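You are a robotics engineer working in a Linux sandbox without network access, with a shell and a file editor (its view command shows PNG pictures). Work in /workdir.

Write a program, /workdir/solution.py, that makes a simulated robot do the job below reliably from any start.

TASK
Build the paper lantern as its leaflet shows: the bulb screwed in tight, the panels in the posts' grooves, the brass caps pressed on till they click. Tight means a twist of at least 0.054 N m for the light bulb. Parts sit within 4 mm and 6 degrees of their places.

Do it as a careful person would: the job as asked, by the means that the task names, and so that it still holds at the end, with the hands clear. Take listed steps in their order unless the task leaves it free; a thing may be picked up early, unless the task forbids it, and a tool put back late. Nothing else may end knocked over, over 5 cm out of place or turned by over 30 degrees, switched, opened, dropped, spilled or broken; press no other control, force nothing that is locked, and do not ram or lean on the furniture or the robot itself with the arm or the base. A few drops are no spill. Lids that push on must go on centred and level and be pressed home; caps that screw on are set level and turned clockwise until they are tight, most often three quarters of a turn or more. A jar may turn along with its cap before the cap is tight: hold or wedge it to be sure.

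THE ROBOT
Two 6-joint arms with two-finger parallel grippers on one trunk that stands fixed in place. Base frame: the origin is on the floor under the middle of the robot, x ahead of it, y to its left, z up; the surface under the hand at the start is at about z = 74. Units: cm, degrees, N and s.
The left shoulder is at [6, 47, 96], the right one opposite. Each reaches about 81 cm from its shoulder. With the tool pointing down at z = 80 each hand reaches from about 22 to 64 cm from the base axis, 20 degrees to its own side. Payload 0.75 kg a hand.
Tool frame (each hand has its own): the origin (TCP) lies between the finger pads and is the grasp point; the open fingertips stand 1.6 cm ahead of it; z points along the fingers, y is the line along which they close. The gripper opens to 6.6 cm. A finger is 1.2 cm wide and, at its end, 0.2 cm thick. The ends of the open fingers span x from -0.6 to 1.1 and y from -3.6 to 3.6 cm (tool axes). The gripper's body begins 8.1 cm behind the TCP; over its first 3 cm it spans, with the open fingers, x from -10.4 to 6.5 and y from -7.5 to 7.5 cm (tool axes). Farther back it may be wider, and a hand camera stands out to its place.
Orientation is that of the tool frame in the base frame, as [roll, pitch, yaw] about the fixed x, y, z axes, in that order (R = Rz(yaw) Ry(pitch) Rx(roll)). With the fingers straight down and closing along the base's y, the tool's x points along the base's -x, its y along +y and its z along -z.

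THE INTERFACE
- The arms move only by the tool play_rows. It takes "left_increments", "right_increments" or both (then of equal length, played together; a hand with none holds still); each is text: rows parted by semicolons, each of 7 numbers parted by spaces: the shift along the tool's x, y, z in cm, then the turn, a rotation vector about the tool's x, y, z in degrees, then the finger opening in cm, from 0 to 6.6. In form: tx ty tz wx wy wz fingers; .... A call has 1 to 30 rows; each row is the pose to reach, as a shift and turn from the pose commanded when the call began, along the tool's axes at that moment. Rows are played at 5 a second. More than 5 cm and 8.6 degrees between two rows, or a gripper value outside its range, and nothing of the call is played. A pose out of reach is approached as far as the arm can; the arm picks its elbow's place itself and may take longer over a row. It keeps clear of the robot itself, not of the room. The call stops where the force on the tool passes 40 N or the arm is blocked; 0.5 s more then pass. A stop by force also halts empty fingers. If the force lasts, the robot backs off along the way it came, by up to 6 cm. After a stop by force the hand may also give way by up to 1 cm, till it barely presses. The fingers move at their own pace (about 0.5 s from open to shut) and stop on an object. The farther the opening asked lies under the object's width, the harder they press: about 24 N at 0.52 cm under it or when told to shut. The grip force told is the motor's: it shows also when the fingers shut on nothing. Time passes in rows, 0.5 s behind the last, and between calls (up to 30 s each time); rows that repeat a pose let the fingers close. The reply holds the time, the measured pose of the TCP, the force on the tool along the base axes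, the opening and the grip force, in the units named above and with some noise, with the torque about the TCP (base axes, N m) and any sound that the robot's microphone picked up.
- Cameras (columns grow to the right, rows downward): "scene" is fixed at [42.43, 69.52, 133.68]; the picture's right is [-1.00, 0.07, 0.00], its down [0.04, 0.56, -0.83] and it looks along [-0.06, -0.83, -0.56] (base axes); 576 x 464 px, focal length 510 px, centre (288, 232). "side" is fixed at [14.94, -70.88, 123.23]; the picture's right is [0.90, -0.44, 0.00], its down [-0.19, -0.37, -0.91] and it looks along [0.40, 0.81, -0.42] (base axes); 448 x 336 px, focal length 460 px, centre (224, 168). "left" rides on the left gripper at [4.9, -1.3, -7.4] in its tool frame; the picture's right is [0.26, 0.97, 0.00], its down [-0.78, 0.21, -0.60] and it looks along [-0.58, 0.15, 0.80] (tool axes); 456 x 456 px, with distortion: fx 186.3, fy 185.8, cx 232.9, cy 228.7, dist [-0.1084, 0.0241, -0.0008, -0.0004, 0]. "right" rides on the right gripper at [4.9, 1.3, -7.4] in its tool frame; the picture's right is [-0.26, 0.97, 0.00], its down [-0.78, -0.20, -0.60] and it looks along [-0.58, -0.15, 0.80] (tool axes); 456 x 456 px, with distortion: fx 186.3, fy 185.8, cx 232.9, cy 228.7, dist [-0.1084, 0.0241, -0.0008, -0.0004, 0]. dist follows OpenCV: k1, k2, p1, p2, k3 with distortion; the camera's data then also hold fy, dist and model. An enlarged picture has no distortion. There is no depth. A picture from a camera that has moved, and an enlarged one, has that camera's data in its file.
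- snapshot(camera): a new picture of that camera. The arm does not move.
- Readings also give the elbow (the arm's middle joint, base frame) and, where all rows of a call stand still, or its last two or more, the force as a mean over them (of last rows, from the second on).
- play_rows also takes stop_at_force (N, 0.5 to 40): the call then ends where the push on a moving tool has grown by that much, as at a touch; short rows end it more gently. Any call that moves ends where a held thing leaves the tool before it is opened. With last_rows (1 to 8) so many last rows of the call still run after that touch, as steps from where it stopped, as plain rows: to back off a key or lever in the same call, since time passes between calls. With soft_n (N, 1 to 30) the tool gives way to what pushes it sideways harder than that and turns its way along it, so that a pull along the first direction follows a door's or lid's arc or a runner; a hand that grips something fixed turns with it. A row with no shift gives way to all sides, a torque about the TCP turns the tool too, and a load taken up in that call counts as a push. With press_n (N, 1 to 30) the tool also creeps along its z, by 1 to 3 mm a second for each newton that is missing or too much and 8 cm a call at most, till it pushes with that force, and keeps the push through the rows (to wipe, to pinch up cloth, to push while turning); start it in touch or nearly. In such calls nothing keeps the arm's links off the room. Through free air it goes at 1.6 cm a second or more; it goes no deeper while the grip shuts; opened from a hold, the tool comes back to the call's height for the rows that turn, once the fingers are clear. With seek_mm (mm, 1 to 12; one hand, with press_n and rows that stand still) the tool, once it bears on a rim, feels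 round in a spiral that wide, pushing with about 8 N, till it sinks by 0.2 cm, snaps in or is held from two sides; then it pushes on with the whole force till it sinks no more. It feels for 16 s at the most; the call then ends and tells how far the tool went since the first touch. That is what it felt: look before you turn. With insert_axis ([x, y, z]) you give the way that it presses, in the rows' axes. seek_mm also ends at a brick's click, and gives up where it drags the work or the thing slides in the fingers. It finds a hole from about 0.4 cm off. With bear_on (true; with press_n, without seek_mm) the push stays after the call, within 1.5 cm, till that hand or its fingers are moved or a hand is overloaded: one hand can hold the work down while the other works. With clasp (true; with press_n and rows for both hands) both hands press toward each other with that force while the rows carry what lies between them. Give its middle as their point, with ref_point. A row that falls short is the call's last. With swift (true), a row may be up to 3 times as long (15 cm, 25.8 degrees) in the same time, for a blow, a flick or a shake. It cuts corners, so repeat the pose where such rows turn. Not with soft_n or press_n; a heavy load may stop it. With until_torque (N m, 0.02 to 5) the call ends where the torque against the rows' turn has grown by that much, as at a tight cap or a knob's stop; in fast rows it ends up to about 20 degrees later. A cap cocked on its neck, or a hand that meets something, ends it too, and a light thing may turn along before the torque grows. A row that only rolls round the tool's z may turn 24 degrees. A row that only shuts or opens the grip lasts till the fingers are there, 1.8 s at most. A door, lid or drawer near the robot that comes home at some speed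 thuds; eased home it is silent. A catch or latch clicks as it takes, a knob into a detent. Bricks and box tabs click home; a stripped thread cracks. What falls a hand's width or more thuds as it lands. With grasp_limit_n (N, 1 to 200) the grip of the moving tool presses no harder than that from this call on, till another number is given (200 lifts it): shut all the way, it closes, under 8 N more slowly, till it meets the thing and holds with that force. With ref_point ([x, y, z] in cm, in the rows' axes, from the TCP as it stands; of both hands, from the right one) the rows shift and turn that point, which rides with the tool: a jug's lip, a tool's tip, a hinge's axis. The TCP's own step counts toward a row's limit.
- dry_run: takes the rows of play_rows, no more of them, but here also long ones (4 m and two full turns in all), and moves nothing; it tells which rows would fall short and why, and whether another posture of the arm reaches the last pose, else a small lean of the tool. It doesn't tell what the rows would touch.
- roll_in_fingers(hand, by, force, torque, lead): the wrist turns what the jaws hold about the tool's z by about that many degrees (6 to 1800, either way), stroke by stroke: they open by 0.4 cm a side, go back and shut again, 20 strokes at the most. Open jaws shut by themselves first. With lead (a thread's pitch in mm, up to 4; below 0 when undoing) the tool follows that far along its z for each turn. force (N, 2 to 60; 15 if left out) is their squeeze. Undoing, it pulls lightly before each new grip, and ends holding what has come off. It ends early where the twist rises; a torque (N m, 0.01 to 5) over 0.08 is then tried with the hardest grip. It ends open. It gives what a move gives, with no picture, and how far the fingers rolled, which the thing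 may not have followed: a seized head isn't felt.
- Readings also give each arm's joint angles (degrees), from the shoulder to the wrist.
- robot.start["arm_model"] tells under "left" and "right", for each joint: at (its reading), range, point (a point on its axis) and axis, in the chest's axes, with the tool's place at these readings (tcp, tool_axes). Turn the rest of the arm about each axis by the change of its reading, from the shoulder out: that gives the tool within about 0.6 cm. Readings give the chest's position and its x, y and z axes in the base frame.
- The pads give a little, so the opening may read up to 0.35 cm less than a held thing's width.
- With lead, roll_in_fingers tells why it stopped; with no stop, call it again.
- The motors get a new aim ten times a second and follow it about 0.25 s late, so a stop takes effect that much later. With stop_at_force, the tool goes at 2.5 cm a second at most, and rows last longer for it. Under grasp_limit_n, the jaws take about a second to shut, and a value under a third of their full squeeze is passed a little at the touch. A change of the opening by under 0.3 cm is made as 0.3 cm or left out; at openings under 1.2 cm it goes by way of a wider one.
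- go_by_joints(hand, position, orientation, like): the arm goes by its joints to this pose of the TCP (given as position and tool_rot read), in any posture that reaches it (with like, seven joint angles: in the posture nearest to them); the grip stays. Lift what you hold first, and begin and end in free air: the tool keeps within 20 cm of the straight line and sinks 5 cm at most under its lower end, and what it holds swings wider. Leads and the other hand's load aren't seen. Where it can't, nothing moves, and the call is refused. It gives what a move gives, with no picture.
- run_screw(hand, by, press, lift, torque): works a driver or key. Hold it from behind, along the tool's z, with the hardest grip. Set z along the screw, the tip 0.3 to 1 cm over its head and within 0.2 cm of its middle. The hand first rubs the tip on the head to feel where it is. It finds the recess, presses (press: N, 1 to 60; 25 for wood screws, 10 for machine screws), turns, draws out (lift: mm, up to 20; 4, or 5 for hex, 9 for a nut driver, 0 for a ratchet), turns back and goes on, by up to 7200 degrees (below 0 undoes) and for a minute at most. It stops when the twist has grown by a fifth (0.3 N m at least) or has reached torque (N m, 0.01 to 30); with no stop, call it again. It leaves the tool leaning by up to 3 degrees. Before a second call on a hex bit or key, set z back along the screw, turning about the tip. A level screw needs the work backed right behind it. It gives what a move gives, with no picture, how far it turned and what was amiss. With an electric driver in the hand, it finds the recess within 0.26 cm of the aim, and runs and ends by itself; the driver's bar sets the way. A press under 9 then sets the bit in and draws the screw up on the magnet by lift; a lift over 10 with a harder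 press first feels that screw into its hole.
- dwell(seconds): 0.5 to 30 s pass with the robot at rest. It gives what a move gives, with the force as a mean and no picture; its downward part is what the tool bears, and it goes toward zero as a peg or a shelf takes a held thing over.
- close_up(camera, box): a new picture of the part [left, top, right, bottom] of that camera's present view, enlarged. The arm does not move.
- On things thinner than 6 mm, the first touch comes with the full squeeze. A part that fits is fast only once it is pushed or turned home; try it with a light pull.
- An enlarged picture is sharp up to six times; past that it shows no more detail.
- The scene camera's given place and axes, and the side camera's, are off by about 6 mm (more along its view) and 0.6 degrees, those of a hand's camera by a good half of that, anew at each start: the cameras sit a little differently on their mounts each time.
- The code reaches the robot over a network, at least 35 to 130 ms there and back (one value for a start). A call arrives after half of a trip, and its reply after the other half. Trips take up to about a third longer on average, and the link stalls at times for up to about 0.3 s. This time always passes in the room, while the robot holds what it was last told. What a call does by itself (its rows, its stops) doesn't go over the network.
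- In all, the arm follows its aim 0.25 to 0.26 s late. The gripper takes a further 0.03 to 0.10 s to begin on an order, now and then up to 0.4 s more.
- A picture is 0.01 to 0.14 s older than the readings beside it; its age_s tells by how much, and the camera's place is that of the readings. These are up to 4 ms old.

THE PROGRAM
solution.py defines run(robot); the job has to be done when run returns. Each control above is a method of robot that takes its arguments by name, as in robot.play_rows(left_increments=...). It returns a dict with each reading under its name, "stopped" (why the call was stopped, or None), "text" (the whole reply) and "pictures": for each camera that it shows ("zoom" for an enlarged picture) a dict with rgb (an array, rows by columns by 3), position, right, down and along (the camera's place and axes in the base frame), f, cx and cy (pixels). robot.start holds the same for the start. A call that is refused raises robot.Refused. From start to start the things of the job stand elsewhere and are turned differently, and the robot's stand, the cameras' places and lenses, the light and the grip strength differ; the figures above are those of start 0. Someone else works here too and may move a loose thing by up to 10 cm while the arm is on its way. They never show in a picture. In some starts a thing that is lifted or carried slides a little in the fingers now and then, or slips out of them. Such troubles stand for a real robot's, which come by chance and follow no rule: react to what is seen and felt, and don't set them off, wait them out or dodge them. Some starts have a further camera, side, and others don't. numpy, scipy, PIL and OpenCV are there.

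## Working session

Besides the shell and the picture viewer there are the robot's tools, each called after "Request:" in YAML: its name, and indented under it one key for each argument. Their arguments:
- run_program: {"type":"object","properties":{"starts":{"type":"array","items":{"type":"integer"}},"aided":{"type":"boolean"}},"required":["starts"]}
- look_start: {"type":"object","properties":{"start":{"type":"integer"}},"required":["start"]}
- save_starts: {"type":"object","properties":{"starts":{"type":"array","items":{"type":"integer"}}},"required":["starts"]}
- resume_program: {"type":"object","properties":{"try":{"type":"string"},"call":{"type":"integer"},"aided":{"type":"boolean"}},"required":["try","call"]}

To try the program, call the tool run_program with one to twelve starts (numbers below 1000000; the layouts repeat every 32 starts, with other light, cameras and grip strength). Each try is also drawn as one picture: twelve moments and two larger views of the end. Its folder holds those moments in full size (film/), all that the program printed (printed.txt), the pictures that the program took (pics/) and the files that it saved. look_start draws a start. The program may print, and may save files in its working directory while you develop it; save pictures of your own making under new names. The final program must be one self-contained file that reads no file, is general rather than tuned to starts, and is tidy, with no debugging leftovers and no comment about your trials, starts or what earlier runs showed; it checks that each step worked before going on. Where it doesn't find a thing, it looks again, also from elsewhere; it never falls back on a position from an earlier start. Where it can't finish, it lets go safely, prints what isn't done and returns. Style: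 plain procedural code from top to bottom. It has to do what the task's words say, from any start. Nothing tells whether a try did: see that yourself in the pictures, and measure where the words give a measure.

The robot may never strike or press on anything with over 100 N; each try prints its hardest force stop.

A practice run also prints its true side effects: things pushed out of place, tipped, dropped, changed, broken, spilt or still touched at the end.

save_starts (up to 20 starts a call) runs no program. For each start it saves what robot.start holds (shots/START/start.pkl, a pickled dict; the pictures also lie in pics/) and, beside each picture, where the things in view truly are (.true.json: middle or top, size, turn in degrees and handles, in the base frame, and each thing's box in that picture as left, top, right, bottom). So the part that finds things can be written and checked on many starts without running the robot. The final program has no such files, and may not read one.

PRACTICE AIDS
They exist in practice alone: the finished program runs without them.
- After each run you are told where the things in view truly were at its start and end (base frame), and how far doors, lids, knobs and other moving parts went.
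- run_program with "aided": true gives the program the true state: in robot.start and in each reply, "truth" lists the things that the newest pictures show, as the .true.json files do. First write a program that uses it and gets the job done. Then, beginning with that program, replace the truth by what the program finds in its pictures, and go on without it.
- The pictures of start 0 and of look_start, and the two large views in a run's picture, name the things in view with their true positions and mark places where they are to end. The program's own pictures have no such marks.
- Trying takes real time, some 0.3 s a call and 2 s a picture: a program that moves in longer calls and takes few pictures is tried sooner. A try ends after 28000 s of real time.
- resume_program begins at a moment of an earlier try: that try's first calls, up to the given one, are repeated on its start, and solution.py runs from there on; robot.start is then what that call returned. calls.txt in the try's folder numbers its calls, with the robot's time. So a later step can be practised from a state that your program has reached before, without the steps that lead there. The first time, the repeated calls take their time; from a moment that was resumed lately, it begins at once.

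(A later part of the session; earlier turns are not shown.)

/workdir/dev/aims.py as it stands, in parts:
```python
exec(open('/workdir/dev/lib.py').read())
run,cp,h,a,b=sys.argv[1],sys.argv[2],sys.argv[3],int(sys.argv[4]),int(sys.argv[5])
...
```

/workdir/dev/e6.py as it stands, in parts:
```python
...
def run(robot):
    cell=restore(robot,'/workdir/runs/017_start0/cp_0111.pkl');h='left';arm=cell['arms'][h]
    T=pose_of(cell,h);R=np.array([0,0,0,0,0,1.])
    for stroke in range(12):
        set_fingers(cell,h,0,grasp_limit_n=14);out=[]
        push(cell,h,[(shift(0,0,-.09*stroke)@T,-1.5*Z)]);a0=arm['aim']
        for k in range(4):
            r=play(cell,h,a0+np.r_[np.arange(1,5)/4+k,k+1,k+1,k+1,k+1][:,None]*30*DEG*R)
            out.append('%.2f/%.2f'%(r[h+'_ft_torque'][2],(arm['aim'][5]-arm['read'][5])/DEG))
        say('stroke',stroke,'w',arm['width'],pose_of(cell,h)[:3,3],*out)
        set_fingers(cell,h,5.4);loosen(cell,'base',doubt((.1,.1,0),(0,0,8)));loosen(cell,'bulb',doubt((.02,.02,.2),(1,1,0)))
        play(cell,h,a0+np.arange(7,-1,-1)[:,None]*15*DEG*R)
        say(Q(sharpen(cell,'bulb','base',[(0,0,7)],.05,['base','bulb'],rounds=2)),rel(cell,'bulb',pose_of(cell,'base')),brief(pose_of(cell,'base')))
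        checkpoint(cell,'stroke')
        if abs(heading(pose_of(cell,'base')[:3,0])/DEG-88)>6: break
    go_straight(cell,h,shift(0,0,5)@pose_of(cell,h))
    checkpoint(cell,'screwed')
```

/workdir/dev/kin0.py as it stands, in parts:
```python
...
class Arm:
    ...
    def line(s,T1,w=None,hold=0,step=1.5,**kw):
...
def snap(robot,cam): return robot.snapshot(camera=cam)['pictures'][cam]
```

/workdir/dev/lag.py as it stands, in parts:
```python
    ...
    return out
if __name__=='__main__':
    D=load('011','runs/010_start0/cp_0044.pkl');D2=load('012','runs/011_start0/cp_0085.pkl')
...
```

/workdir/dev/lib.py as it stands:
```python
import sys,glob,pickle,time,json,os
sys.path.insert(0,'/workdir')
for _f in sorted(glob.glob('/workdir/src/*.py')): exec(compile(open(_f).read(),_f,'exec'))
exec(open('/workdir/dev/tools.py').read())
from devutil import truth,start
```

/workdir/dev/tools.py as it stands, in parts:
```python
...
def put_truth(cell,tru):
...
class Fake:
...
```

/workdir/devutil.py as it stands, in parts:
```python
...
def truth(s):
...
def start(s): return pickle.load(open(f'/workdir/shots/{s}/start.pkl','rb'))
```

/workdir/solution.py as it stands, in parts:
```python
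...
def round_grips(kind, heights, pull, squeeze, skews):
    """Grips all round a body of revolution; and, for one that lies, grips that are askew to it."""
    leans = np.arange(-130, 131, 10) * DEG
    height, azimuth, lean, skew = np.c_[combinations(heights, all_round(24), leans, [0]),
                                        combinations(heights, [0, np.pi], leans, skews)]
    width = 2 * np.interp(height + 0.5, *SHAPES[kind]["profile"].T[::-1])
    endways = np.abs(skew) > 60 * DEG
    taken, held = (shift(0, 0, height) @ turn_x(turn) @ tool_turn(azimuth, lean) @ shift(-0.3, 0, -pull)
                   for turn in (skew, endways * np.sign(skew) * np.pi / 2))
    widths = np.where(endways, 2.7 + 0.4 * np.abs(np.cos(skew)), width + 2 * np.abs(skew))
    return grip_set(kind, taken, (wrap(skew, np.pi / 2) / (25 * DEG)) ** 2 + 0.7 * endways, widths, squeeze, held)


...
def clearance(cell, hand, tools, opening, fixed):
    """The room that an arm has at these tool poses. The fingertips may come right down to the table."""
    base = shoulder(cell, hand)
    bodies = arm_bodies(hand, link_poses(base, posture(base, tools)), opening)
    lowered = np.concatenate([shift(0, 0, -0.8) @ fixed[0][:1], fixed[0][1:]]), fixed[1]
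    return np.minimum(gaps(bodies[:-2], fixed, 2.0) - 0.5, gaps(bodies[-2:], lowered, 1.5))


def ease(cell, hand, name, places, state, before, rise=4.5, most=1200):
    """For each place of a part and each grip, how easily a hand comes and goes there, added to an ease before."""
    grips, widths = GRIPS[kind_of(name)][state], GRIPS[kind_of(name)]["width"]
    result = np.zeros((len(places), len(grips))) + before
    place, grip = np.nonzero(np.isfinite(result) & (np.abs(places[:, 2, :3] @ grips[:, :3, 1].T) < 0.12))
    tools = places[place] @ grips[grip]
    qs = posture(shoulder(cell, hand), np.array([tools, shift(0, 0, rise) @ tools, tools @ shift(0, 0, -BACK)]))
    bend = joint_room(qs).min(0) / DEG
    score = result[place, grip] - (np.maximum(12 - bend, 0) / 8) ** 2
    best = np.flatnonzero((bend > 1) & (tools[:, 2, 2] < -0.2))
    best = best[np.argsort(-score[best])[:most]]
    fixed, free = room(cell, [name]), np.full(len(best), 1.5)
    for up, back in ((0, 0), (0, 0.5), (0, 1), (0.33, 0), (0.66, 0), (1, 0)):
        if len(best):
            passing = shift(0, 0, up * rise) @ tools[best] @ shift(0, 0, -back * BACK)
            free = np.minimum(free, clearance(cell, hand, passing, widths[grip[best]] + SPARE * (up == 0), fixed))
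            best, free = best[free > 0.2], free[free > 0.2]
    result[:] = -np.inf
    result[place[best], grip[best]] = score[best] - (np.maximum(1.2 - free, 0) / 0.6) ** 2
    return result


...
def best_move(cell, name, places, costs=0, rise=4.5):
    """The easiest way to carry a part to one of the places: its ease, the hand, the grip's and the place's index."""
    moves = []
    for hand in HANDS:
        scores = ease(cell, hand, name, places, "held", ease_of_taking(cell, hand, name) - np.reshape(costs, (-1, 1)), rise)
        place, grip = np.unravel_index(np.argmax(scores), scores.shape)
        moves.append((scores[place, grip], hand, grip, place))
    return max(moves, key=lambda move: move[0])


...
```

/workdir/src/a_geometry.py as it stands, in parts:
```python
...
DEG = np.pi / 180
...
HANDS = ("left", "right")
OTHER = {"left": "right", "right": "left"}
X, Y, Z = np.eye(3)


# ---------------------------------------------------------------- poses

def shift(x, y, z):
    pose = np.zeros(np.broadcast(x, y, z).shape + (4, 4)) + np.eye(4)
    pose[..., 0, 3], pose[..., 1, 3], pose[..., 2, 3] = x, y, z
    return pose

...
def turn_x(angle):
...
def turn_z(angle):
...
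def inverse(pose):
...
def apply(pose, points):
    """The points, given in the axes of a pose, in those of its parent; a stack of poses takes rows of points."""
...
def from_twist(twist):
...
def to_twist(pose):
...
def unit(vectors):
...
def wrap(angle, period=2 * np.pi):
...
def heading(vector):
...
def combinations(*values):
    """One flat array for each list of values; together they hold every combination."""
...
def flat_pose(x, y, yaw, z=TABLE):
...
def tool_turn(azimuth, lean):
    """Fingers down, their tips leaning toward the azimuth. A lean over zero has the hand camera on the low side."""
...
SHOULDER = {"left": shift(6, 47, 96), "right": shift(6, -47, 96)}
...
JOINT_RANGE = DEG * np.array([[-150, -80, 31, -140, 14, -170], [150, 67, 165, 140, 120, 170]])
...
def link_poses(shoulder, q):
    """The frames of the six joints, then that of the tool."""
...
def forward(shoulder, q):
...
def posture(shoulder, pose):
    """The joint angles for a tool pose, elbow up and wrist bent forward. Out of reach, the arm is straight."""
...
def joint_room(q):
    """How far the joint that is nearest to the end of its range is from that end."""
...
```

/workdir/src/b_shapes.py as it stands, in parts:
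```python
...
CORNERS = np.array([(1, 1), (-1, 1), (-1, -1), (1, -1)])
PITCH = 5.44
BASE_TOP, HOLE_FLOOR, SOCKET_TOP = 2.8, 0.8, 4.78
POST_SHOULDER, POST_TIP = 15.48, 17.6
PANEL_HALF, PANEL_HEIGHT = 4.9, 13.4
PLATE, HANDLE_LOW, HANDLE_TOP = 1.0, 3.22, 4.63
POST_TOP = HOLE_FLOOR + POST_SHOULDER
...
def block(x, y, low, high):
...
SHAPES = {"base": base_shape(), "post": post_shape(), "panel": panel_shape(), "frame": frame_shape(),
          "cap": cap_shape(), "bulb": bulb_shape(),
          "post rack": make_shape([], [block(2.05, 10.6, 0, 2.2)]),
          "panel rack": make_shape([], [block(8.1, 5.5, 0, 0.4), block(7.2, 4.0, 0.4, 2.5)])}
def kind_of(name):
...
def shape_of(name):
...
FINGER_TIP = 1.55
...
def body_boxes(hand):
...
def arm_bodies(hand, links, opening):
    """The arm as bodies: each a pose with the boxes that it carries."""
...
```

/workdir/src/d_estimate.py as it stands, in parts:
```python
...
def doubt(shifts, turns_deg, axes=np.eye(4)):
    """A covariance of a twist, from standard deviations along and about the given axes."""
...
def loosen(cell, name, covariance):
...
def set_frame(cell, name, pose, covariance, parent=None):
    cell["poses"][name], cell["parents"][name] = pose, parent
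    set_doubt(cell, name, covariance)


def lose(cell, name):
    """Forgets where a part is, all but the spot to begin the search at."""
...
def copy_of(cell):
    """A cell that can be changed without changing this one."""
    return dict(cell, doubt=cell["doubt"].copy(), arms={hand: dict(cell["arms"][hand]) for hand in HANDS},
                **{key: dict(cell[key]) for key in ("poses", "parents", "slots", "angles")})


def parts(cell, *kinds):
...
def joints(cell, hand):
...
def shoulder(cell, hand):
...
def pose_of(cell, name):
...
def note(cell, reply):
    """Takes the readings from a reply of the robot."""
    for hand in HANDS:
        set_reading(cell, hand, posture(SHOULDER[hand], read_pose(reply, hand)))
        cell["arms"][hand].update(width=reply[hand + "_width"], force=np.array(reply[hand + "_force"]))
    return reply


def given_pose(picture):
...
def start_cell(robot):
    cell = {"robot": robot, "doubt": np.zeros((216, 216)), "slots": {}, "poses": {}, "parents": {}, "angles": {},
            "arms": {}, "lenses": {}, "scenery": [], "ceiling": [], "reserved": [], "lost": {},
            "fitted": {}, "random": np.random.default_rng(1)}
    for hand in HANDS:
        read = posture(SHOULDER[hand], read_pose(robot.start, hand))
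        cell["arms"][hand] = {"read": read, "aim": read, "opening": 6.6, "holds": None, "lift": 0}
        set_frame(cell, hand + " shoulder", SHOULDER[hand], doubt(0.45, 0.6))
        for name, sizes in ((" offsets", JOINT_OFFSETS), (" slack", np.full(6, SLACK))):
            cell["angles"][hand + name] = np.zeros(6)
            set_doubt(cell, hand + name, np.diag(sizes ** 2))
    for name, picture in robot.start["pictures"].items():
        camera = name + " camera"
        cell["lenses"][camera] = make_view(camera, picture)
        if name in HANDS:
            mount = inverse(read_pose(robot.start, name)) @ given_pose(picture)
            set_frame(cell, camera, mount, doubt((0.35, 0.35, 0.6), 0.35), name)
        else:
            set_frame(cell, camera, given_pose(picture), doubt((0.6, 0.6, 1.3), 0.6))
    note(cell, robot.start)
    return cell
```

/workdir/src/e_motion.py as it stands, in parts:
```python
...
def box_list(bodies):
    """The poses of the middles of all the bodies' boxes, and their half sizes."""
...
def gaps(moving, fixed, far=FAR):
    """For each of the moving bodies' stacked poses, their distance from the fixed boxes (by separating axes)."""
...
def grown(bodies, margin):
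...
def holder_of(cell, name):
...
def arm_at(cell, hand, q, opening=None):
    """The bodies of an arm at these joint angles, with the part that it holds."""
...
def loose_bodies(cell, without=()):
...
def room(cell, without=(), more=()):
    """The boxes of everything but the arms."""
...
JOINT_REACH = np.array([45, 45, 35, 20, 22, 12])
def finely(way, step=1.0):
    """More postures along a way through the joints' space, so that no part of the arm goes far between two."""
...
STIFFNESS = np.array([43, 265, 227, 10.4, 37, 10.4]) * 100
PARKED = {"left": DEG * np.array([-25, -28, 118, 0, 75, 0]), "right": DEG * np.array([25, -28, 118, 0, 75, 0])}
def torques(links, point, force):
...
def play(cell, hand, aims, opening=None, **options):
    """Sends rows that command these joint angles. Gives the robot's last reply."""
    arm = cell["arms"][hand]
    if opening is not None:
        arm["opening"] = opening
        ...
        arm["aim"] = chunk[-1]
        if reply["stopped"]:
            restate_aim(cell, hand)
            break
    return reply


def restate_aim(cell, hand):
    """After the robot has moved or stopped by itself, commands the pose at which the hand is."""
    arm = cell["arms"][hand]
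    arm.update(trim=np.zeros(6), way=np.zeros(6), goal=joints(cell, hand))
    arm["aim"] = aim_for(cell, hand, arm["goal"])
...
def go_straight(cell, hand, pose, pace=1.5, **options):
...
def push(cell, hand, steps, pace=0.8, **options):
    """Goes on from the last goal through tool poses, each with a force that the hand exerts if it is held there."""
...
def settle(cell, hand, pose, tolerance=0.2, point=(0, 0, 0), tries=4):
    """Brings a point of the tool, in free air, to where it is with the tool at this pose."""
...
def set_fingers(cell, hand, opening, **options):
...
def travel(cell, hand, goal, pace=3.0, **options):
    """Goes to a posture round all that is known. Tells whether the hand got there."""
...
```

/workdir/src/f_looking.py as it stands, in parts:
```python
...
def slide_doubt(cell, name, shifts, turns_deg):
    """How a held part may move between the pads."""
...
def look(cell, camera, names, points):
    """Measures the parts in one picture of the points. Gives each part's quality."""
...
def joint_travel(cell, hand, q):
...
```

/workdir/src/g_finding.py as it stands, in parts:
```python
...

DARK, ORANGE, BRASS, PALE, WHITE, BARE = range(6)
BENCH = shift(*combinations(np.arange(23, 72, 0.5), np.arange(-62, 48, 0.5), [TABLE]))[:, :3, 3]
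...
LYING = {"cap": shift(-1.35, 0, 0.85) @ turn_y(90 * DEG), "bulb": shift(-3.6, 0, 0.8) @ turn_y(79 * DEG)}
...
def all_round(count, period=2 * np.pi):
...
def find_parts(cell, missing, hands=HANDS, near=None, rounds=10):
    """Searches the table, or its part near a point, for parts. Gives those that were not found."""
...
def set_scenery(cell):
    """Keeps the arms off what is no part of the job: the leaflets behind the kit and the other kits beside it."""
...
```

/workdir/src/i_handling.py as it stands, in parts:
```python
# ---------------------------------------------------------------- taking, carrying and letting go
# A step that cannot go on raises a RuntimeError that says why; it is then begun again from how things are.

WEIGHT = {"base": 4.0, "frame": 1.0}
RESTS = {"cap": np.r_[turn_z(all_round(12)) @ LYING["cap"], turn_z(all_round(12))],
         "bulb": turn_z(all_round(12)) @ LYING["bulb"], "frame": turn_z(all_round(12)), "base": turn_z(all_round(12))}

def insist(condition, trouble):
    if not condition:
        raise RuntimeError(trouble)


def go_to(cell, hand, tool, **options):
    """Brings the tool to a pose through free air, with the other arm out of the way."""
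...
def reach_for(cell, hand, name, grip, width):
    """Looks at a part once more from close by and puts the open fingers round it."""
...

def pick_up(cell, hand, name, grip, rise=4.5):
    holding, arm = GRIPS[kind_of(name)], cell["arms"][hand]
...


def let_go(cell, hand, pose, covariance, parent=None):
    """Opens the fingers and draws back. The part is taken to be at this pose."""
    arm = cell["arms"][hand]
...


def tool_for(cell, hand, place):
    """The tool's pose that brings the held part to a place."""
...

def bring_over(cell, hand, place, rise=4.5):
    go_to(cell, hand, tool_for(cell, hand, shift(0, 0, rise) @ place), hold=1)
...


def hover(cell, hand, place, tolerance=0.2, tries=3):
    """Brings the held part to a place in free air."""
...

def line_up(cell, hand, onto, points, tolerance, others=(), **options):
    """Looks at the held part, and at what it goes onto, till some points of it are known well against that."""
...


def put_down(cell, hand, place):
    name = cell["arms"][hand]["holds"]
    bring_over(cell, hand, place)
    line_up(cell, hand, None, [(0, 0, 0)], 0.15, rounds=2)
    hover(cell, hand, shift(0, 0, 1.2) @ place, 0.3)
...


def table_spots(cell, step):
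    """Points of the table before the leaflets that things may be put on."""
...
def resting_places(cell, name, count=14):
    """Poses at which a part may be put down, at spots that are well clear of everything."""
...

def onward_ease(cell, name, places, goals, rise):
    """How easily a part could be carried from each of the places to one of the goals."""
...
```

```bash
cd /workdir && ./lg 022 | sed 's/np.int64//g' | grep -v "best_move cap . 24"
```

```text
== /workdir/runs/022_start0/log.txt
[455 0s] NEXT cap 4 2
[455 0s] pick_up right cap 4 lean 40 az 32 at [-0.92  0.    1.68] [63.49 -6.51 74.8 ] yaw -163.0 tilt 90.0
[462 856s]   -> pick_up width 1.58
[464 864s] lean -50 az 69
[466 864s]   -> line_up {'frame': 0.69, 'post 3': 0.46, 'base': 0.75, 'cap 4': 0.76} sd 0.061 mm [53.3 54.6 38.5] deg [ -0.1   0.1 164.9]
[466 864s] CHECKPOINT cap above
[467 867s]   -> hover mm [-0.1  0.8 -0.5] deg [-0.   0.3  0. ]
[468 868s]   -> ease_in mm [-1.9  0.5 -3.9] deg [ 0.2  0.6 -0.2] F [-0.  -0.  -1.5] read [-2.9 -2.3  5.2]
[470 868s]    see 470 right cap 4 q0.38 n18 s1 REJECTED [-0.05 -0.02 -0.04] [ 0.2 -0.3 -0.5]
[470 868s]   -> line_up {'frame': 0.67, 'post 3': 0.56, 'cap 4': 0.87} sd 0.093 mm [54.8 54.1 11.4] deg [  0.9  -0.2 165. ]
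[470 868s] rel mm [-1.3 -0.1  2.3] deg [-0.2 -0.5 -0.4]
[471 870s]   -> ease_in mm [-0.5 -0.7  2.2] deg [-0.5  0.2  0.2] F [-0. -0. -3.] read [-6.  -3.3  5.2]
[471 870s] t_elbow: [22.9, -32.4, 116.9] | right joints allow a turn about the tool's z of: [50.0, -290.0] | chest position: [-0.02, 0.01, 96.0] | chest axes: [[1.0, 0.0, 0.0001], [0.0, 1.0, 0.0], [-0.0001, 0.0, 1.0]]
[472 870s]   -> line_up {'frame': 0.66, 'base': 0.74, 'cap 4': 0.76} sd 0.127 mm [54.9 54.9 11.2] deg [ -1.7   0.1 165.4]
[472 870s]   F 3 rel mm [-0.7 -0.8  2. ] deg [-0.2  1.3  0.3] [45.23  6.8  74.01] yaw 83.9 tilt 0.1
[473 871s]   -> ease_in mm [-0.7 -0.5  1.6] deg [-1.2  0.3  0.7] F [-0. -0. -6.] read [ 4.6  2.9 13.9]
[474 871s]   -> line_up {'frame': 0.66, 'base': 0.74, 'cap 4': 0.78} sd 0.153 mm [55.1 54.8 10.7] deg [ -0.7  -1.9 165.9]
[474 871s]   F 6 rel mm [-0.9 -0.8  1.5] deg [-1.4  0.5  0.7] [45.22  6.8  74.01] yaw 83.9 tilt 0.1
[475 872s]    reply play_rows heard: snap
[475 872s]   -> ease_in mm [-3.5 -0.1  0.3] deg [-1.9  1.1  1.3] F [ -0.  -0. -10.] read [ 0.7  1.2 17.7]
[476 872s]   -> line_up {'frame': 0.61, 'base': 0.69, 'cap 4': 0.8} sd 0.179 mm [56.4 54.   9.7] deg [ -1.   -1.6 167. ]
[476 872s]   F 10 rel mm [-2.6 -0.3  0.5] deg [-1.2  0.7  1.8] [45.21  6.75 74.01] yaw 83.5 tilt 0.1
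[477 875s]   -> ease_in mm [-1.4 -0.1  3.1] deg [-0.4  0.1 -0. ] F [-0. -0. -1.] read [-2.3 -2.3 -2.4]
[477 875s] let_go right cap 4 [50.01  0.67 91.59] yaw 69.0 tilt 0.4 lean -50 az 69
[480 877s]    see 480 right frame q0.62 n614 s40 REJECTED [-0.15  0.11  0.03] [ 0.3 -0.1  0.5]
[481 877s]    see 481 scene frame q0.55 n1011 s1 WIDER [-0.09  0.07 -0.01] [0.2 0.  1. ]
[482 877s] {'frame': 0.74, 'cap 4': 0.84} mm [ 0.9 -0.6  1.1] deg [ 0.4 -0.6 -0. ]
[482 877s] CHECKPOINT cap on
[482 877s] NEXT cap 1 1
[482 877s] pick_up right cap 1 lean 20 az -159 at [-1.    0.    1.34] [28.71 -9.59 74.8 ] yaw 36.0 tilt 90.0
[490 899s]   -> pick_up width 1.58
[491 904s] lean -70 az 9
[493 904s]   -> line_up {'frame': 0.7, 'post 1': 0.54, 'base': 0.73, 'cap 1': 0.81} sd 0.039 mm [ 54.2 -55.4  37.4] deg [ -0.5   2.2 104.3]
[493 904s] CHECKPOINT cap above
[495 907s]   -> hover mm [-0.3  0.2 -0.1] deg [-0.3 -0.1  0. ]
[496 909s]   -> ease_in mm [-1.8 -1.2 -4.2] deg [ 0.2  0.7 -0.5] F [-0.  -0.  -1.5] read [0.2 0.4 4.2]
[497 909s]    see 497 scene post 1 q0.42 n66 s4 REJECTED [ 0.04 -0.    0.  ] [ 0.   0.  -0.4]
[498 909s]   -> line_up {'frame': 0.66, 'post 1': 0.0, 'cap 1': 0.8} sd 0.034 mm [ 56.1 -55.3  11.4] deg [  1.   -1.3 104.6]
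[498 909s] rel mm [-1.3 -1.3  2.2] deg [-0.5 -1.4 -0.3]
[499 910s]   -> ease_in mm [-0.2  1.1  1.9] deg [ 0.6  0.2 -0.4] F [-0. -0. -3.] read [-0.3 -1.2 10.5]
[500 910s]    see 500 scene base q0.78 n204 s0 WIDER [ 0.04 -0.12  0.  ] [ 0.  -0.1  1. ]
[501 910s]   -> line_up {'frame': 0.71, 'base': 0.78, 'cap 1': 0.72} sd 0.048 mm [ 53.  -56.5  11.4] deg [ -0.6   1.4 104.1]
[501 910s]   F 3 rel mm [-0.5  1.5  2.1] deg [ 0.5  1.1 -0.4] [45.2   6.83 74.01] yaw 83.8 tilt 0.2
[502 912s]    reply play_rows heard: snap
[502 912s]   -> ease_in mm [-1.7 -2.   0.6] deg [ 1.8  1.6 -1.4] F [-0. -0. -6.] read [ 2.3  1.7 15.8]
[503 912s]    see 503 scene base q0.79 n212 s0 WIDER [ 0.1  -0.15 -0.  ] [0.1 0.  0.6]
[504 912s]   -> line_up {'frame': 0.71, 'base': 0.79, 'cap 1': 0.73} sd 0.054 mm [ 55.4 -57.2  10.9] deg [  0.2   3.3 103.1]
[504 912s]   F 6 rel mm [-1.9 -0.5  1.6] deg [ 2.3  1.6 -1.4] [45.21  6.78 73.97] yaw 83.9 tilt 0.3
[505 914s]   -> ease_in mm [-4.9 -1.7 -4. ] deg [ 3.3  3.9 -2.2] F [ -0.  -0. -10.] read [-0.6 -3.9 20.5]
[506 914s]   -> line_up {'frame': 0.63, 'base': None, 'cap 1': 0.75} sd 0.111 mm [ 55.3 -54.6   9.4] deg [  1.9   0.3 102.9]
[506 914s]   F 10 rel mm [ 0.6 -1.1  0.2] deg [ 1.1 -1.2 -1.6] [44.97  6.64 73.97] yaw 83.3 tilt 0.3
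[507 916s]   -> ease_in mm [ 1.   0.2 -0.4] deg [ 0.4  0.3 -0.1] F [-0. -0. -1.] read [ 0.   4.  -2.2]
[507 916s] let_go right cap 1 [39.27  2.   91.24] yaw 8.5 tilt 0.5 lean -65 az 8
[510 919s]    see 510 right frame q0.67 n631 s13 WIDER [-0.32  0.24  0.03] [-0.3 -0.1  0.4]
[512 919s] {'frame': 0.75, 'cap 1': 0.73} mm [3.2 1.3 1.6] deg [-0.2  0.2 -0. ]
[512 919s] CHECKPOINT cap on
[512 919s] END real 484s cpu 8s
```

```bash
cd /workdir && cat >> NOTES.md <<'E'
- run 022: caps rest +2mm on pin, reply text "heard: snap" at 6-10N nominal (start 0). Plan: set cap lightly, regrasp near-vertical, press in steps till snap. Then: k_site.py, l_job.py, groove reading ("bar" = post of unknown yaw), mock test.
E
cat > src/h_grips.py <<'E'


# ---------------------------------------------------------------- ways to hold the parts
# A grip is a pose of the tool in the part's axes. A cap that is taken askew turns as the fingers
# shut, so each grip has a second pose for when it is held. Ease is the opposite of cost.

BACK, SPARE, LIFT = 4.5, 0.9, 4.5


def grip_set(kind, grips, cost, width, squeeze=200, held=None):
    body = [(grips, np.concatenate([body_boxes(hand) for hand in HANDS]))]
    keep = gaps(body, box_list([(np.eye(4), SHAPES[kind]["boxes"])])) > 0.7
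    return {"taken": grips[keep], "held": (grips if held is None else held)[keep], "cost": cost[keep],
            "width": (width + 0 * cost)[keep], "squeeze": squeeze}


def base_grips():
    azimuth, lean = combinations(all_round(24), np.arange(0, 46, 15) * DEG)
    low_edge = FINGER_TIP * np.cos(lean) + 0.6 * np.sin(lean)
    grips = shift(0, 0, BASE_TOP + 0.4 + low_edge) @ tool_turn(azimuth, lean) @ shift(-0.3, 0, 0)
    grips[:, :2, 3] -= 0.5 * grips[:, :2, 2]
    return grip_set("base", grips, (lean / (35 * DEG)) ** 2, 3.15)


def post_grips():
    height, azimuth, lean = combinations([8, 9.5, 11, 12.5, 14], all_round(4), np.arange(-60, 71, 10) * DEG)
    cost = ((height - 9) / 4) ** 2 + ((np.abs(lean) - 40 * DEG) / (30 * DEG)) ** 2 + 1.0 * (lean <= 0)
    return grip_set("post", shift(0, 0, height) @ tool_turn(azimuth, lean) @ shift(-0.3, 0, 0), cost, 1.6)


def panel_grips():
    along, azimuth, lean = combinations(np.arange(-3.75, 3.8, 0.75), all_round(2), np.arange(-70, 71, 10) * DEG)
    grips = turn_z(azimuth) @ shift(along, 0, PANEL_HEIGHT - 0.3) @ tool_turn(0, lean) @ shift(-0.3, 0, 0)
    return grip_set("panel", grips, (along / 3.5) ** 2 + (lean / (60 * DEG)) ** 2 + 0.5 * (lean < -20 * DEG), 0.5)


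def frame_grips():
    azimuth, lean = combinations(all_round(2), np.arange(-30, 61, 10) * DEG)
    grips = shift(0, 0, HANDLE_TOP - 0.6) @ tool_turn(azimuth, lean) @ shift(-0.3, 0, 0)
    return grip_set("frame", grips, ((lean - 15 * DEG) / (35 * DEG)) ** 2, 1.22)


def round_grips(kind, heights, skews, pull):
    """Grips all round a body of revolution; and, for one that lies, grips that are askew to it."""
    leans = np.arange(-130, 131, 10) * DEG
    height, azimuth, lean, skew = np.c_[combinations(heights, all_round(24), leans, [0]),
                                        combinations(heights, [0, np.pi], leans, np.array(skews) * DEG)]
    width = 2 * np.interp(height + 0.5, *SHAPES[kind]["profile"].T[::-1]) + 2 * np.abs(skew)
    return shift(0, 0, height), skew, tool_turn(azimuth, lean) @ shift(-0.3, 0, -pull), width


def cap_grips():
    middle, skew, grips, width = round_grips("cap", [1.3], [-105, -90, -75, -30, -15, 15, 30, 75, 90, 105], 0.95)
    endways = np.abs(skew) > 60 * DEG
    return grip_set("cap", middle @ turn_x(skew) @ grips, (wrap(skew, np.pi / 2) / (20 * DEG)) ** 2 + 2 * endways,
                    np.where(endways, 2.7 + 0.4 * np.abs(np.cos(skew)), width),
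                    held=middle @ turn_x(endways * np.sign(skew) * np.pi / 2) @ grips)


def bulb_grips():
    middle, skew, grips, width = round_grips("bulb", [1.0, 2.5, 3.9, 5.3], [-30, -15, 15, 30], 0.4)
    cost = (skew / (15 * DEG)) ** 2 + ((middle[:, 2, 3] - 4.8) / 2.5) ** 2
    return grip_set("bulb", middle @ turn_x(skew) @ grips, cost, width, 12)


GRIPS = {"base": base_grips(), "post": post_grips(), "panel": panel_grips(), "frame": frame_grips(),
         "cap": cap_grips(), "bulb": bulb_grips()}


def clearance(cell, hand, tools, opening, fixed):
    """The room that an arm has at these tool poses. The fingertips may come right down to the table."""
    base = shoulder(cell, hand)
    bodies = arm_bodies(hand, link_poses(base, posture(base, tools)), opening)
    lowered = np.concatenate([shift(0, 0, -0.8) @ fixed[0][:1], fixed[0][1:]]), fixed[1]
    return np.minimum(gaps(bodies[:-2], fixed, 2.0) - 0.5, gaps(bodies[-2:], lowered, 1.5))


def reach_ease(cell, hand, tools, rise):
    """How far from the limits of its joints an arm is at these tool poses, above them and behind them."""
    qs = posture(shoulder(cell, hand), np.array([tools, shift(0, 0, rise) @ tools, tools @ shift(0, 0, -BACK)]))
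    bend, lean = joint_room(qs).min(0) / DEG, np.arccos(np.clip(-tools[..., 2, 2], -1, 1)) / DEG
    return np.where((bend > 1) & (lean < 78), -(np.maximum(12 - bend, 0) / 8) ** 2 - (lean / 70) ** 4, -np.inf)


def ease(cell, hand, name, places, state, before, rise=LIFT, most=1200):
    """For each place of a part and each grip, how easily a hand comes and goes there, added to an ease before.

    Only the most promising are tried for room; with most = 0, what stands in the way is disregarded.
    """
    grips, widths = GRIPS[kind_of(name)][state], GRIPS[kind_of(name)]["width"]
    result = np.zeros((len(places), len(grips))) + before
    level = np.abs(places[:, 2, :3] @ grips[:, :3, 1].T) < 0.12
    place, grip = np.nonzero(np.isfinite(result) & level & (places[:, 2, :3] @ grips[:, :3, 2].T < -0.2))
    tools = places[place] @ grips[grip]
    score = result[place, grip] + reach_ease(cell, hand, tools, rise)
    best = np.flatnonzero(np.isfinite(score))
    best = best[np.argsort(-score[best])[:most or None]]
    fixed, free = room(cell, [name]), np.full(len(best), 1.5)
    for up, back in ((0, 0), (0, 0.5), (0, 1), (0.33, 0), (0.66, 0), (1, 0)):
        if most and len(best):
            passing = shift(0, 0, up * rise) @ tools[best] @ shift(0, 0, -back * BACK)
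            free = np.minimum(free, clearance(cell, hand, passing, widths[grip[best]] + SPARE * (up == 0), fixed))
            best, free = best[free > 0.2], free[free > 0.2]
    result[:] = -np.inf
    result[place[best], grip[best]] = score[best] - (np.maximum(1.2 - free, 0) / 0.6) ** 2
    return result


def ease_of_taking(cell, hand, name):
    return ease(cell, hand, name, pose_of(cell, name)[None], "taken", -GRIPS[kind_of(name)]["cost"])[0]


def best_move(cell, name, places, costs=0, rise=LIFT):
    """The easiest way to carry a part to one of the places: its ease, the hand, the grip's and the place's index."""
    moves = []
    for hand in HANDS:
        before = ease_of_taking(cell, hand, name) - np.reshape(costs, (-1, 1))
        scores = ease(cell, hand, name, places, "held", before, rise)
        place, grip = np.unravel_index(np.argmax(scores), scores.shape)
        moves.append((scores[place, grip], hand, grip, place))
    return max(moves, key=lambda move: move[0])


# ---------------------------------------------------------------- where the parts belong, in the base's axes

GROOVE_TOP = POST_TOP - BASE_TOP
OVER_PINS = GROOVE_TOP + 2.6
BULB_TIGHT = 3.04


def post_place(corner):
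    """A post at a corner, its grooves facing its neighbours."""
    return shift(*PITCH * CORNERS[corner], HOLE_FLOOR) @ turn_z(np.pi + corner * np.pi / 2)


def panel_place(side, flip=0, along=0, across=0, height=0, swing=0, end=1):
    """A panel on a side. One of its ends is shifted toward its post and outward; the other swings out."""
    return (turn_z(side * np.pi / 2) @ shift(end * (PANEL_HALF + along), PITCH + across, BASE_TOP + height)
            @ turn_z(-end * swing) @ shift(-end * PANEL_HALF, 0, 0) @ turn_z(flip * np.pi))


# In the leaflet's order: for each seat of a kind, the poses at which a hand may let go of the part.
GOALS = {"bulb": [shift(0, 0, SOCKET_TOP - 0.9) @ turn_z(all_round(24))],
         "post": [post_place(corner)[None] for corner in range(4)],
         "panel": [panel_place(side, np.arange(6) % 2, height=np.repeat([0, 2, 4], 2)) for side in range(4)],
         "frame": [shift(0, 0, POST_TOP) @ turn_z(all_round(4))],
         "cap": [shift(x, y, POST_TOP + PLATE) @ turn_z(all_round(24)) for x, y in PITCH * CORNERS]}
RISE = {"base": LIFT, "bulb": LIFT, "post": LIFT, "panel": OVER_PINS, "frame": LIFT, "cap": 3.0}


def seat(cell, local):
    """Carries a pose, or a stack of them, from the base's axes to the room's."""
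    return pose_of(cell, "base") @ local


def drop_costs(goals):
    return goals[:, 2, 3] - goals[0, 2, 3]
E
python3 - <<'E'
p='/workdir/src/i_handling.py';s=open(p).read()
i=s.index("def onward_ease")
s=s[:i]+'''def onward_ease(cell, name, places, goals):
    """How easily a part could be carried from each of the places to one of the goals."""
    kind, result = kind_of(name), np.full(len(places), -30.0)
    for hand in HANDS:
        at_goal = ease(cell, hand, name, goals, "held", -GRIPS[kind]["cost"], RISE[kind], 4000).max(0)
        result = np.maximum(result, ease(cell, hand, name, places, "taken", at_goal, most=4000).max(1))
    return result


def best_relay(cell, name, goals, later):
    """The best move to a place on the table, from where the part can be brought to a goal in a later cell."""
    places = resting_places(cell, name)
    if len(places) == 0:
        return -np.inf, None, None, None
    score, hand, grip, place = best_move(cell, name, places, RELAY_COST - onward_ease(later, name, places, goals))
    return score, hand, grip, places[place]


def locate(cell, name):
    insist(name in cell["poses"] or not find_parts(cell, [name], near=cell["lost"][name]), f"{name} is not found")


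def fetch(cell, name, goals):
    """Takes a part so that it can be brought to one of the goals, if need be by way of a place on the table.

    Gives the hand that has it and the goal's index.
    """
    kind = kind_of(name)
    for _ in range(3):
        locate(cell, name)
        hand = holder_of(cell, name)
        if hand:
            tools = tool_for(cell, hand, goals)
            tight = clearance(cell, hand, tools, cell["arms"][hand]["width"] + SPARE, room(cell)) < 0.1
            return hand, np.argmax(np.maximum(reach_ease(cell, hand, tools, RISE[kind]), -9) - drop_costs(goals) - 20 * tight)
        score, hand, grip, goal = best_move(cell, name, goals, drop_costs(goals), RISE[kind])
        relay = best_relay(cell, name, goals, cell) if score < -1.5 * RELAY_COST and kind in RESTS else (-np.inf,)
        insist(max(score, relay[0]) > -np.inf, f"{name} is out of reach")
        if score >= relay[0]:
            pick_up(cell, hand, name, grip)
            return hand, goal
        pick_up(cell, relay[1], name, relay[2])
        put_down(cell, relay[1], relay[3])
    raise RuntimeError(f"{name} cannot be brought to its place")
'''
s=s.replace('WEIGHT = {"base": 4.0, "frame": 1.0}','WEIGHT = {"base": 4.0, "frame": 1.0}\nRELAY_COST = 3.5')
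s=s.replace('''def insist(condition, trouble):
    if not condition:
        raise RuntimeError(trouble)


''','')
i=s.index("def pick_up");j=s.index("def let_go")
s=s[:i]+'''def take_hold(cell, hand, name, grip):
    holding, arm = GRIPS[kind_of(name)], cell["arms"][hand]
    taken, held, width = (holding[key][grip] for key in ("taken", "held", "width"))
    reach_for(cell, hand, name, taken, width)
    tool = pose_of(cell, name) @ taken
    set_fingers(cell, hand, 0, grasp_limit_n=holding["squeeze"])
    miss = to_twist(inverse(pose_of(cell, hand)) @ tool) * (1, 0, 1, 0, 1, 0)
    cell["taken from"][name] = cell["poses"][name], cell["parents"][name]
    set_frame(cell, name, from_twist(miss) @ inverse(held), doubt(0.01, 0.1), hand)
    loosen(cell, name, slide_doubt(cell, name, 0.15, 2))
    if kind_of(name) in LYING:
        askew = max(abs(held[2, 1]), abs(taken[2, 1] - held[2, 1]))
        loosen(cell, name, doubt(0.03, (2, 2, 4 + 30 * askew * (askew < 0.7)), held))
    arm.update(holds=name, lift=WEIGHT.get(name, 0))


def pick_up(cell, hand, name, grip):
    take_hold(cell, hand, name, grip)
    go_straight(cell, hand, shift(0, 0, LIFT) @ pose_of(cell, hand), 1.2)


'''+s[j:]
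s=s.replace("def bring_over(cell, hand, place, rise=4.5):","def bring_over(cell, hand, place, rise=LIFT):")
i=s.index("def line_up");j=s.index("def put_down")
s=s[:i]+'''def line_up(cell, hand, onto, points, tolerance, others=()):
    """Looks at the held part, and at what it goes onto, till some points of it are known well against that.

    Where the cameras at hand do not suffice, the other hand comes to look.
    """
    name = cell["arms"][hand]["holds"]
    loosen(cell, name, slide_doubt(cell, name, 0.15, 3))
    if onto:
        loosen(cell, "base", doubt((0.1, 0.1, 0), (0, 0, 0.7)))
    names = [onto] * bool(onto) + list(others) + [name]
    seen = sharpen(cell, name, onto, points, tolerance, names)
    if not seen[name]:
        loosen(cell, name, slide_doubt(cell, name, 0.5, 20))
    if not seen[name] or point_doubt(cell, onto, name, points) > 2 * tolerance:
        working = grown(arm_at(cell, hand, joints(cell, hand)), 5)
        again = sharpen(cell, name, onto, points, tolerance, names, OTHER[hand], working, 3)
        insist(seen[name] or again[name], f"{name} is not seen in the hand")


'''+s[j:]
s=s.replace("line_up(cell, hand, None, [(0, 0, 0)], 0.15, rounds=2)","line_up(cell, hand, None, [(0, 0, 0)], 0.2)")
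open(p,'w').write(s)

p='/workdir/src/a_geometry.py';s=open(p).read()
s=s.replace('''X, Y, Z = np.eye(3)

''','''X, Y, Z = np.eye(3)


def insist(condition, trouble):
    """A step that cannot go on says why; it is then begun again from how things are."""
    if not condition:
        raise RuntimeError(trouble)

''')
open(p,'w').write(s)
p='/workdir/src/i_handling.py';s=open(p).read()
s=s.replace("# A step that cannot go on raises a RuntimeError that says why; it is then begun again from how things are.\n","")
open(p,'w').write(s)

p='/workdir/src/d_estimate.py';s=open(p).read()
s=s.replace('"fitted": {}, "random"','"taken from": {}, "fitted": {}, "snaps": 0, "random"')
s=s.replace('''force=np.array(reply[hand + "_force"]))
''','''force=np.array(reply[hand + "_force"]))
    cell["snaps"] += any(word in line for line in reply["text"].splitlines() if line.startswith("heard")
                         for word in ("snap", "click"))
''')
open(p,'w').write(s)
p='/workdir/src/e_motion.py';s=open(p).read()
s=s.replace('''        if reply["stopped"]:
            restate_aim(cell, hand)
            break
    return reply
''','''        if reply["stopped"]:
            restate_aim(cell, hand)
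        if arm["holds"] and arm["width"] < 0.2:
            name, arm["holds"], arm["lift"] = arm["holds"], None, 0
            lose(cell, name)
            raise RuntimeError(f"{name} is no longer in the hand")
        if reply["stopped"]:
            break
    return reply
''')
open(p,'w').write(s)
E
cat > src/j_steps.py <<'E'


# ---------------------------------------------------------------- the bulb

def depth_at(cell, name, place):
    """How far the origin of a part lies below a place."""
    return -(inverse(place) @ pose_of(cell, name))[2, 3]


def set_bulb(cell, name, _):
    hand, k = fetch(cell, name, seat(cell, GOALS["bulb"][0]))
    goal = GOALS["bulb"][0][k]
    bring_over(cell, hand, seat(cell, goal), 4)
    for _ in range(5):
        line_up(cell, hand, "base", [(0, 0, 0)], 0.08)
        hover(cell, hand, shift(0, 0, 1.4) @ seat(cell, goal), 0.15)
        ease_in(cell, hand, (seat(cell, goal), -2 * Z))
        line_up(cell, hand, "base", [(0, 0, 0)], 0.15)
        offset = (inverse(seat(cell, goal)) @ pose_of(cell, name))[:3, 3]
        if offset[2] < 0.45 and np.hypot(*offset[:2]) < 0.45:
            let_go(cell, hand, goal, doubt(0.1, 4), "base")
            return
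        ease_in(cell, hand, (shift(0, 0, 3) @ seat(cell, goal), 0 * Z))
    raise RuntimeError("the bulb does not go into its socket")


def free_stroke(cell, hand, place):
    """The longest turn of the wrist, upright over a place, that has room: its angle and the tool's pose at its start."""
    rolls = np.arange(-150, 151, 10) * DEG
    qs = posture(shoulder(cell, hand), place @ tool_turn(0, 0)) + np.zeros((len(rolls), 1))
    qs[:, 5] = rolls
    tools = forward(shoulder(cell, hand), qs)
    free = (joint_room(qs) > 0) & (clearance(cell, hand, shift(0, 0, -1.2) @ tools, 5.4, room(cell, ["bulb"])) > 0.8)
    length, _, first = max((np.argmin(np.r_[free[k:k + 19], False]), -abs(k - 6), k) for k in range(len(rolls)))
    return (length - 1) * 10 * DEG, tools[first]


def screw_bulb(cell):
    """Turns the bulb stroke by stroke, till it is down on its socket and the wrist feels it hold."""
    over = shift(*apply(pose_of(cell, "bulb"), (0, 0, 5.7)))
    hand = max(HANDS, key=lambda hand: free_stroke(cell, hand, over)[0] + joint_room(
        posture(shoulder(cell, hand), over @ tool_turn(0, 0)) * (1, 1, 1, 1, 1, 0)))
    stroke, tool = free_stroke(cell, hand, over)
    insist(stroke > 0, "there is no room to turn the bulb")
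    reach_for(cell, hand, "bulb", inverse(pose_of(cell, "bulb")) @ tool, 3.6)
    tool[:3, 3] = apply(pose_of(cell, "bulb"), (0, 0, 5.7))
    arm, squeeze = cell["arms"][hand], 9
    rolls = np.linspace(0, stroke, int(stroke / (15 * DEG)) + 2)[:, None] * np.eye(6)[5]
    for count in range(int(14 * np.pi / stroke)):
        set_fingers(cell, hand, 0, grasp_limit_n=squeeze)
        insist(arm["width"] > 2, "the bulb is not between the fingers")
        if count == 0:
            push(cell, hand, [(tool, -1.5 * Z)])
        aim = arm["aim"]
        twist = play(cell, hand, aim + np.r_[rolls, rolls[-1:], rolls[-1:]])[hand + "_ft_torque"][2]
        set_fingers(cell, hand, 5.4)
        play(cell, hand, aim + rolls[::-1])
        loosen(cell, "base", doubt((0.1, 0.1, 0), (0, 0, 6 if twist > 0.08 else 1.5)))
        loosen(cell, "bulb", doubt((0.02, 0.02, 0.2), (1.5, 1.5, 0)))
        insist(sharpen(cell, "bulb", "base", [(0, 0, 7)], 0.06, ["base", "bulb"])["bulb"], "the bulb is not seen")
        down = cell["poses"]["bulb"][2, 3] < BULB_TIGHT + 0.12
        if down and twist > 0.11:
            go_straight(cell, hand, shift(0, 0, BACK) @ pose_of(cell, hand))
            return
        squeeze = min(squeeze + 1.5 * down, 16)
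        tool[:3, 3] = apply(pose_of(cell, "bulb"), (0, 0, 5.35))
        if np.abs(pose_of(cell, hand)[:3, 3] - tool[:3, 3]).max() > 0.3:
            settle(cell, hand, tool, 0.25, tries=2)
    raise RuntimeError("the bulb does not get tight")


# ---------------------------------------------------------------- the posts

def tipped_post(hole, side, inset, height):
    """A post that leans toward one corner of its hole, its lowest point inset from that corner and at a height."""
    lowest = np.r_[0.8 * side, 0]
    lean = from_twist(np.r_[0, 0, 0, 8 * DEG * unit(np.cross(Z, lowest))])
    return hole @ shift(*(0.8 - inset) * side, height) @ lean @ shift(*-lowest)


def tipping_sides(cell, hand, hole):
    """The two corners of a hole that lie toward the hand, the one that leaves the arm more room first."""
    toward = CORNERS[np.argsort(CORNERS @ (inverse(hole) @ tool_for(cell, hand, hole))[:2, 2])[:2]]
    tools = tool_for(cell, hand, np.array([tipped_post(hole, side, 0.3, 1.6) for side in toward]))
    free = clearance(cell, hand, tools, 1.6, room(cell)) + np.minimum(joint_room(posture(shoulder(cell, hand), tools)), 0.1) * 10
    return toward[np.argsort(-free)[[0, int(free.min() > 0.5)]]]


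def set_post(cell, name, corner):
    """Dips a corner of the post's foot into the hole, draws it into the hole's corner and rights the post there."""
    hand, _ = fetch(cell, name, seat(cell, GOALS["post"][corner]))
    bring_over(cell, hand, seat(cell, post_place(corner)), 5)
    for attempt in range(8):
        hole = seat(cell, post_place(corner))
        side = tipping_sides(cell, hand, hole)[attempt % 2]
        go_straight(cell, hand, tool_for(cell, hand, tipped_post(hole, side, 0.3, 3)), hold=1)
        line_up(cell, hand, "base", [(0, 0, 0)], 0.06)
        hole = seat(cell, post_place(corner))
        draw = hole[:3, :2] @ unit(side)
        hover(cell, hand, tipped_post(hole, side, 0.3, 2.5))
        ease_in(cell, hand, (tipped_post(hole, side, 0.25, 1.85), -0.8 * Z),
                (tipped_post(hole, side, 0, 1.6), 0.8 * draw - 1.2 * Z))
        ease_in(cell, hand, (shift(0, 0, 1.5) @ hole, 0.4 * draw - 1.5 * Z))
        if depth_at(cell, name, hole) > -1.65:
            ease_in(cell, hand, (shift(0, 0, 0.8) @ hole, -1.5 * Z))
        if depth_at(cell, name, hole) > -1.2:
            ease_in(cell, hand, (hole, -3 * Z))
            line_up(cell, hand, "base", [(0, 0, 0)], 0.15)
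            if depth_at(cell, name, seat(cell, post_place(corner))) > -0.4:
                let_go(cell, hand, post_place(corner), doubt((0.03, 0.03, 0.1), (0.7, 0.7, 1)), "base")
                return
        ease_in(cell, hand, (shift(0, 0, 3) @ hole, 0 * Z))
    raise RuntimeError(f"{name} does not go into its hole")


# ---------------------------------------------------------------- the panels
# The grooves are hardly wider than a panel, but a post rocks in its hole and rights itself. So an
# edge of the panel tips a post over a little and slides along it, till the groove falls onto the edge.

PANEL_FEET = [(PANEL_HALF, 0, 0), (-PANEL_HALF, 0, 0)]
SWING = 11 * DEG


def rocking_posts(cell, corners):
    """The posts at these corners; they may have rocked since they were last seen."""
    posts = [cell["fitted"]["post", corner % 4] for corner in corners]
    for post in posts:
        loosen(cell, post, doubt((0.02, 0.02, 0), (0.8, 0.8, 1)))
    return posts


def in_grooves(cell, hand, side):
    """Whether both posts stand as close to the held panel as they can only with its edges in their grooves."""
    posts = rocking_posts(cell, (side, side + 1))
    line_up(cell, hand, "base", PANEL_FEET, 0.06, posts)
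    feet = apply(pose_of(cell, cell["arms"][hand]["holds"]), PANEL_FEET)
    return all(np.abs(apply(inverse(pose_of(cell, post)), feet)[:, :2]).max(1).min() < 0.74 for post in posts)


def slide_panel(cell, hand, side, flip, end, ways, pace):
    ease_in(cell, hand, *[(seat(cell, panel_place(side, flip, *way, end)), 0 * Z) for way in ways], pace=pace)


def latch_panel(cell, hand, side, flip, end, sweep):
    """Brings one edge into its groove from the side, swings the other in and lets the second post fall onto it."""
    low, slot = GROOVE_TOP - 1.2, (cell, hand, side, flip, end)
    bring_over(cell, hand, seat(cell, panel_place(side, flip, -0.6, 0, OVER_PINS, SWING, end)), 0.7)
    line_up(cell, hand, "base", PANEL_FEET, 0.08, rocking_posts(cell, (side, side + 1)))
    hover(cell, hand, seat(cell, panel_place(side, flip, -0.6, 0, GROOVE_TOP + 0.8, SWING, end)))
    slide_panel(*slot, [(-0.6, 0, low, SWING)], 0.8)
    slide_panel(*slot, [(0.1, across, low, SWING) for across in (0, sweep, -sweep, 0)], 0.25)
    slide_panel(*slot, [(0.6, 0, low, SWING), (0.6, 0, low, 0)], 0.5)
    for height in (low, low - 1):
        slide_panel(*slot, [(0, across, height, 0) for across in (0, sweep, -sweep, 0)], 0.25)
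        if in_grooves(cell, hand, side):
            return True
    return False


def lower_panel(cell, hand, goal):
    """Slides the panel down its grooves. Tells whether nothing held it up."""
    for height in (8, 4, 0):
        place = seat(cell, shift(0, 0, max(BASE_TOP + height - goal[2, 3], 0)) @ goal)
        ease_in(cell, hand, (place, -Z * (height == 0)), pace=1.0)
        if depth_at(cell, cell["arms"][hand]["holds"], place) < -0.7:
            return False
    return True


def set_panel(cell, name, side):
    hand, k = fetch(cell, name, seat(cell, GOALS["panel"][side]))
    flip = k % 2
    ends = sorted((1, -1), key=lambda end: -joint_room(posture(shoulder(cell, hand), tool_for(
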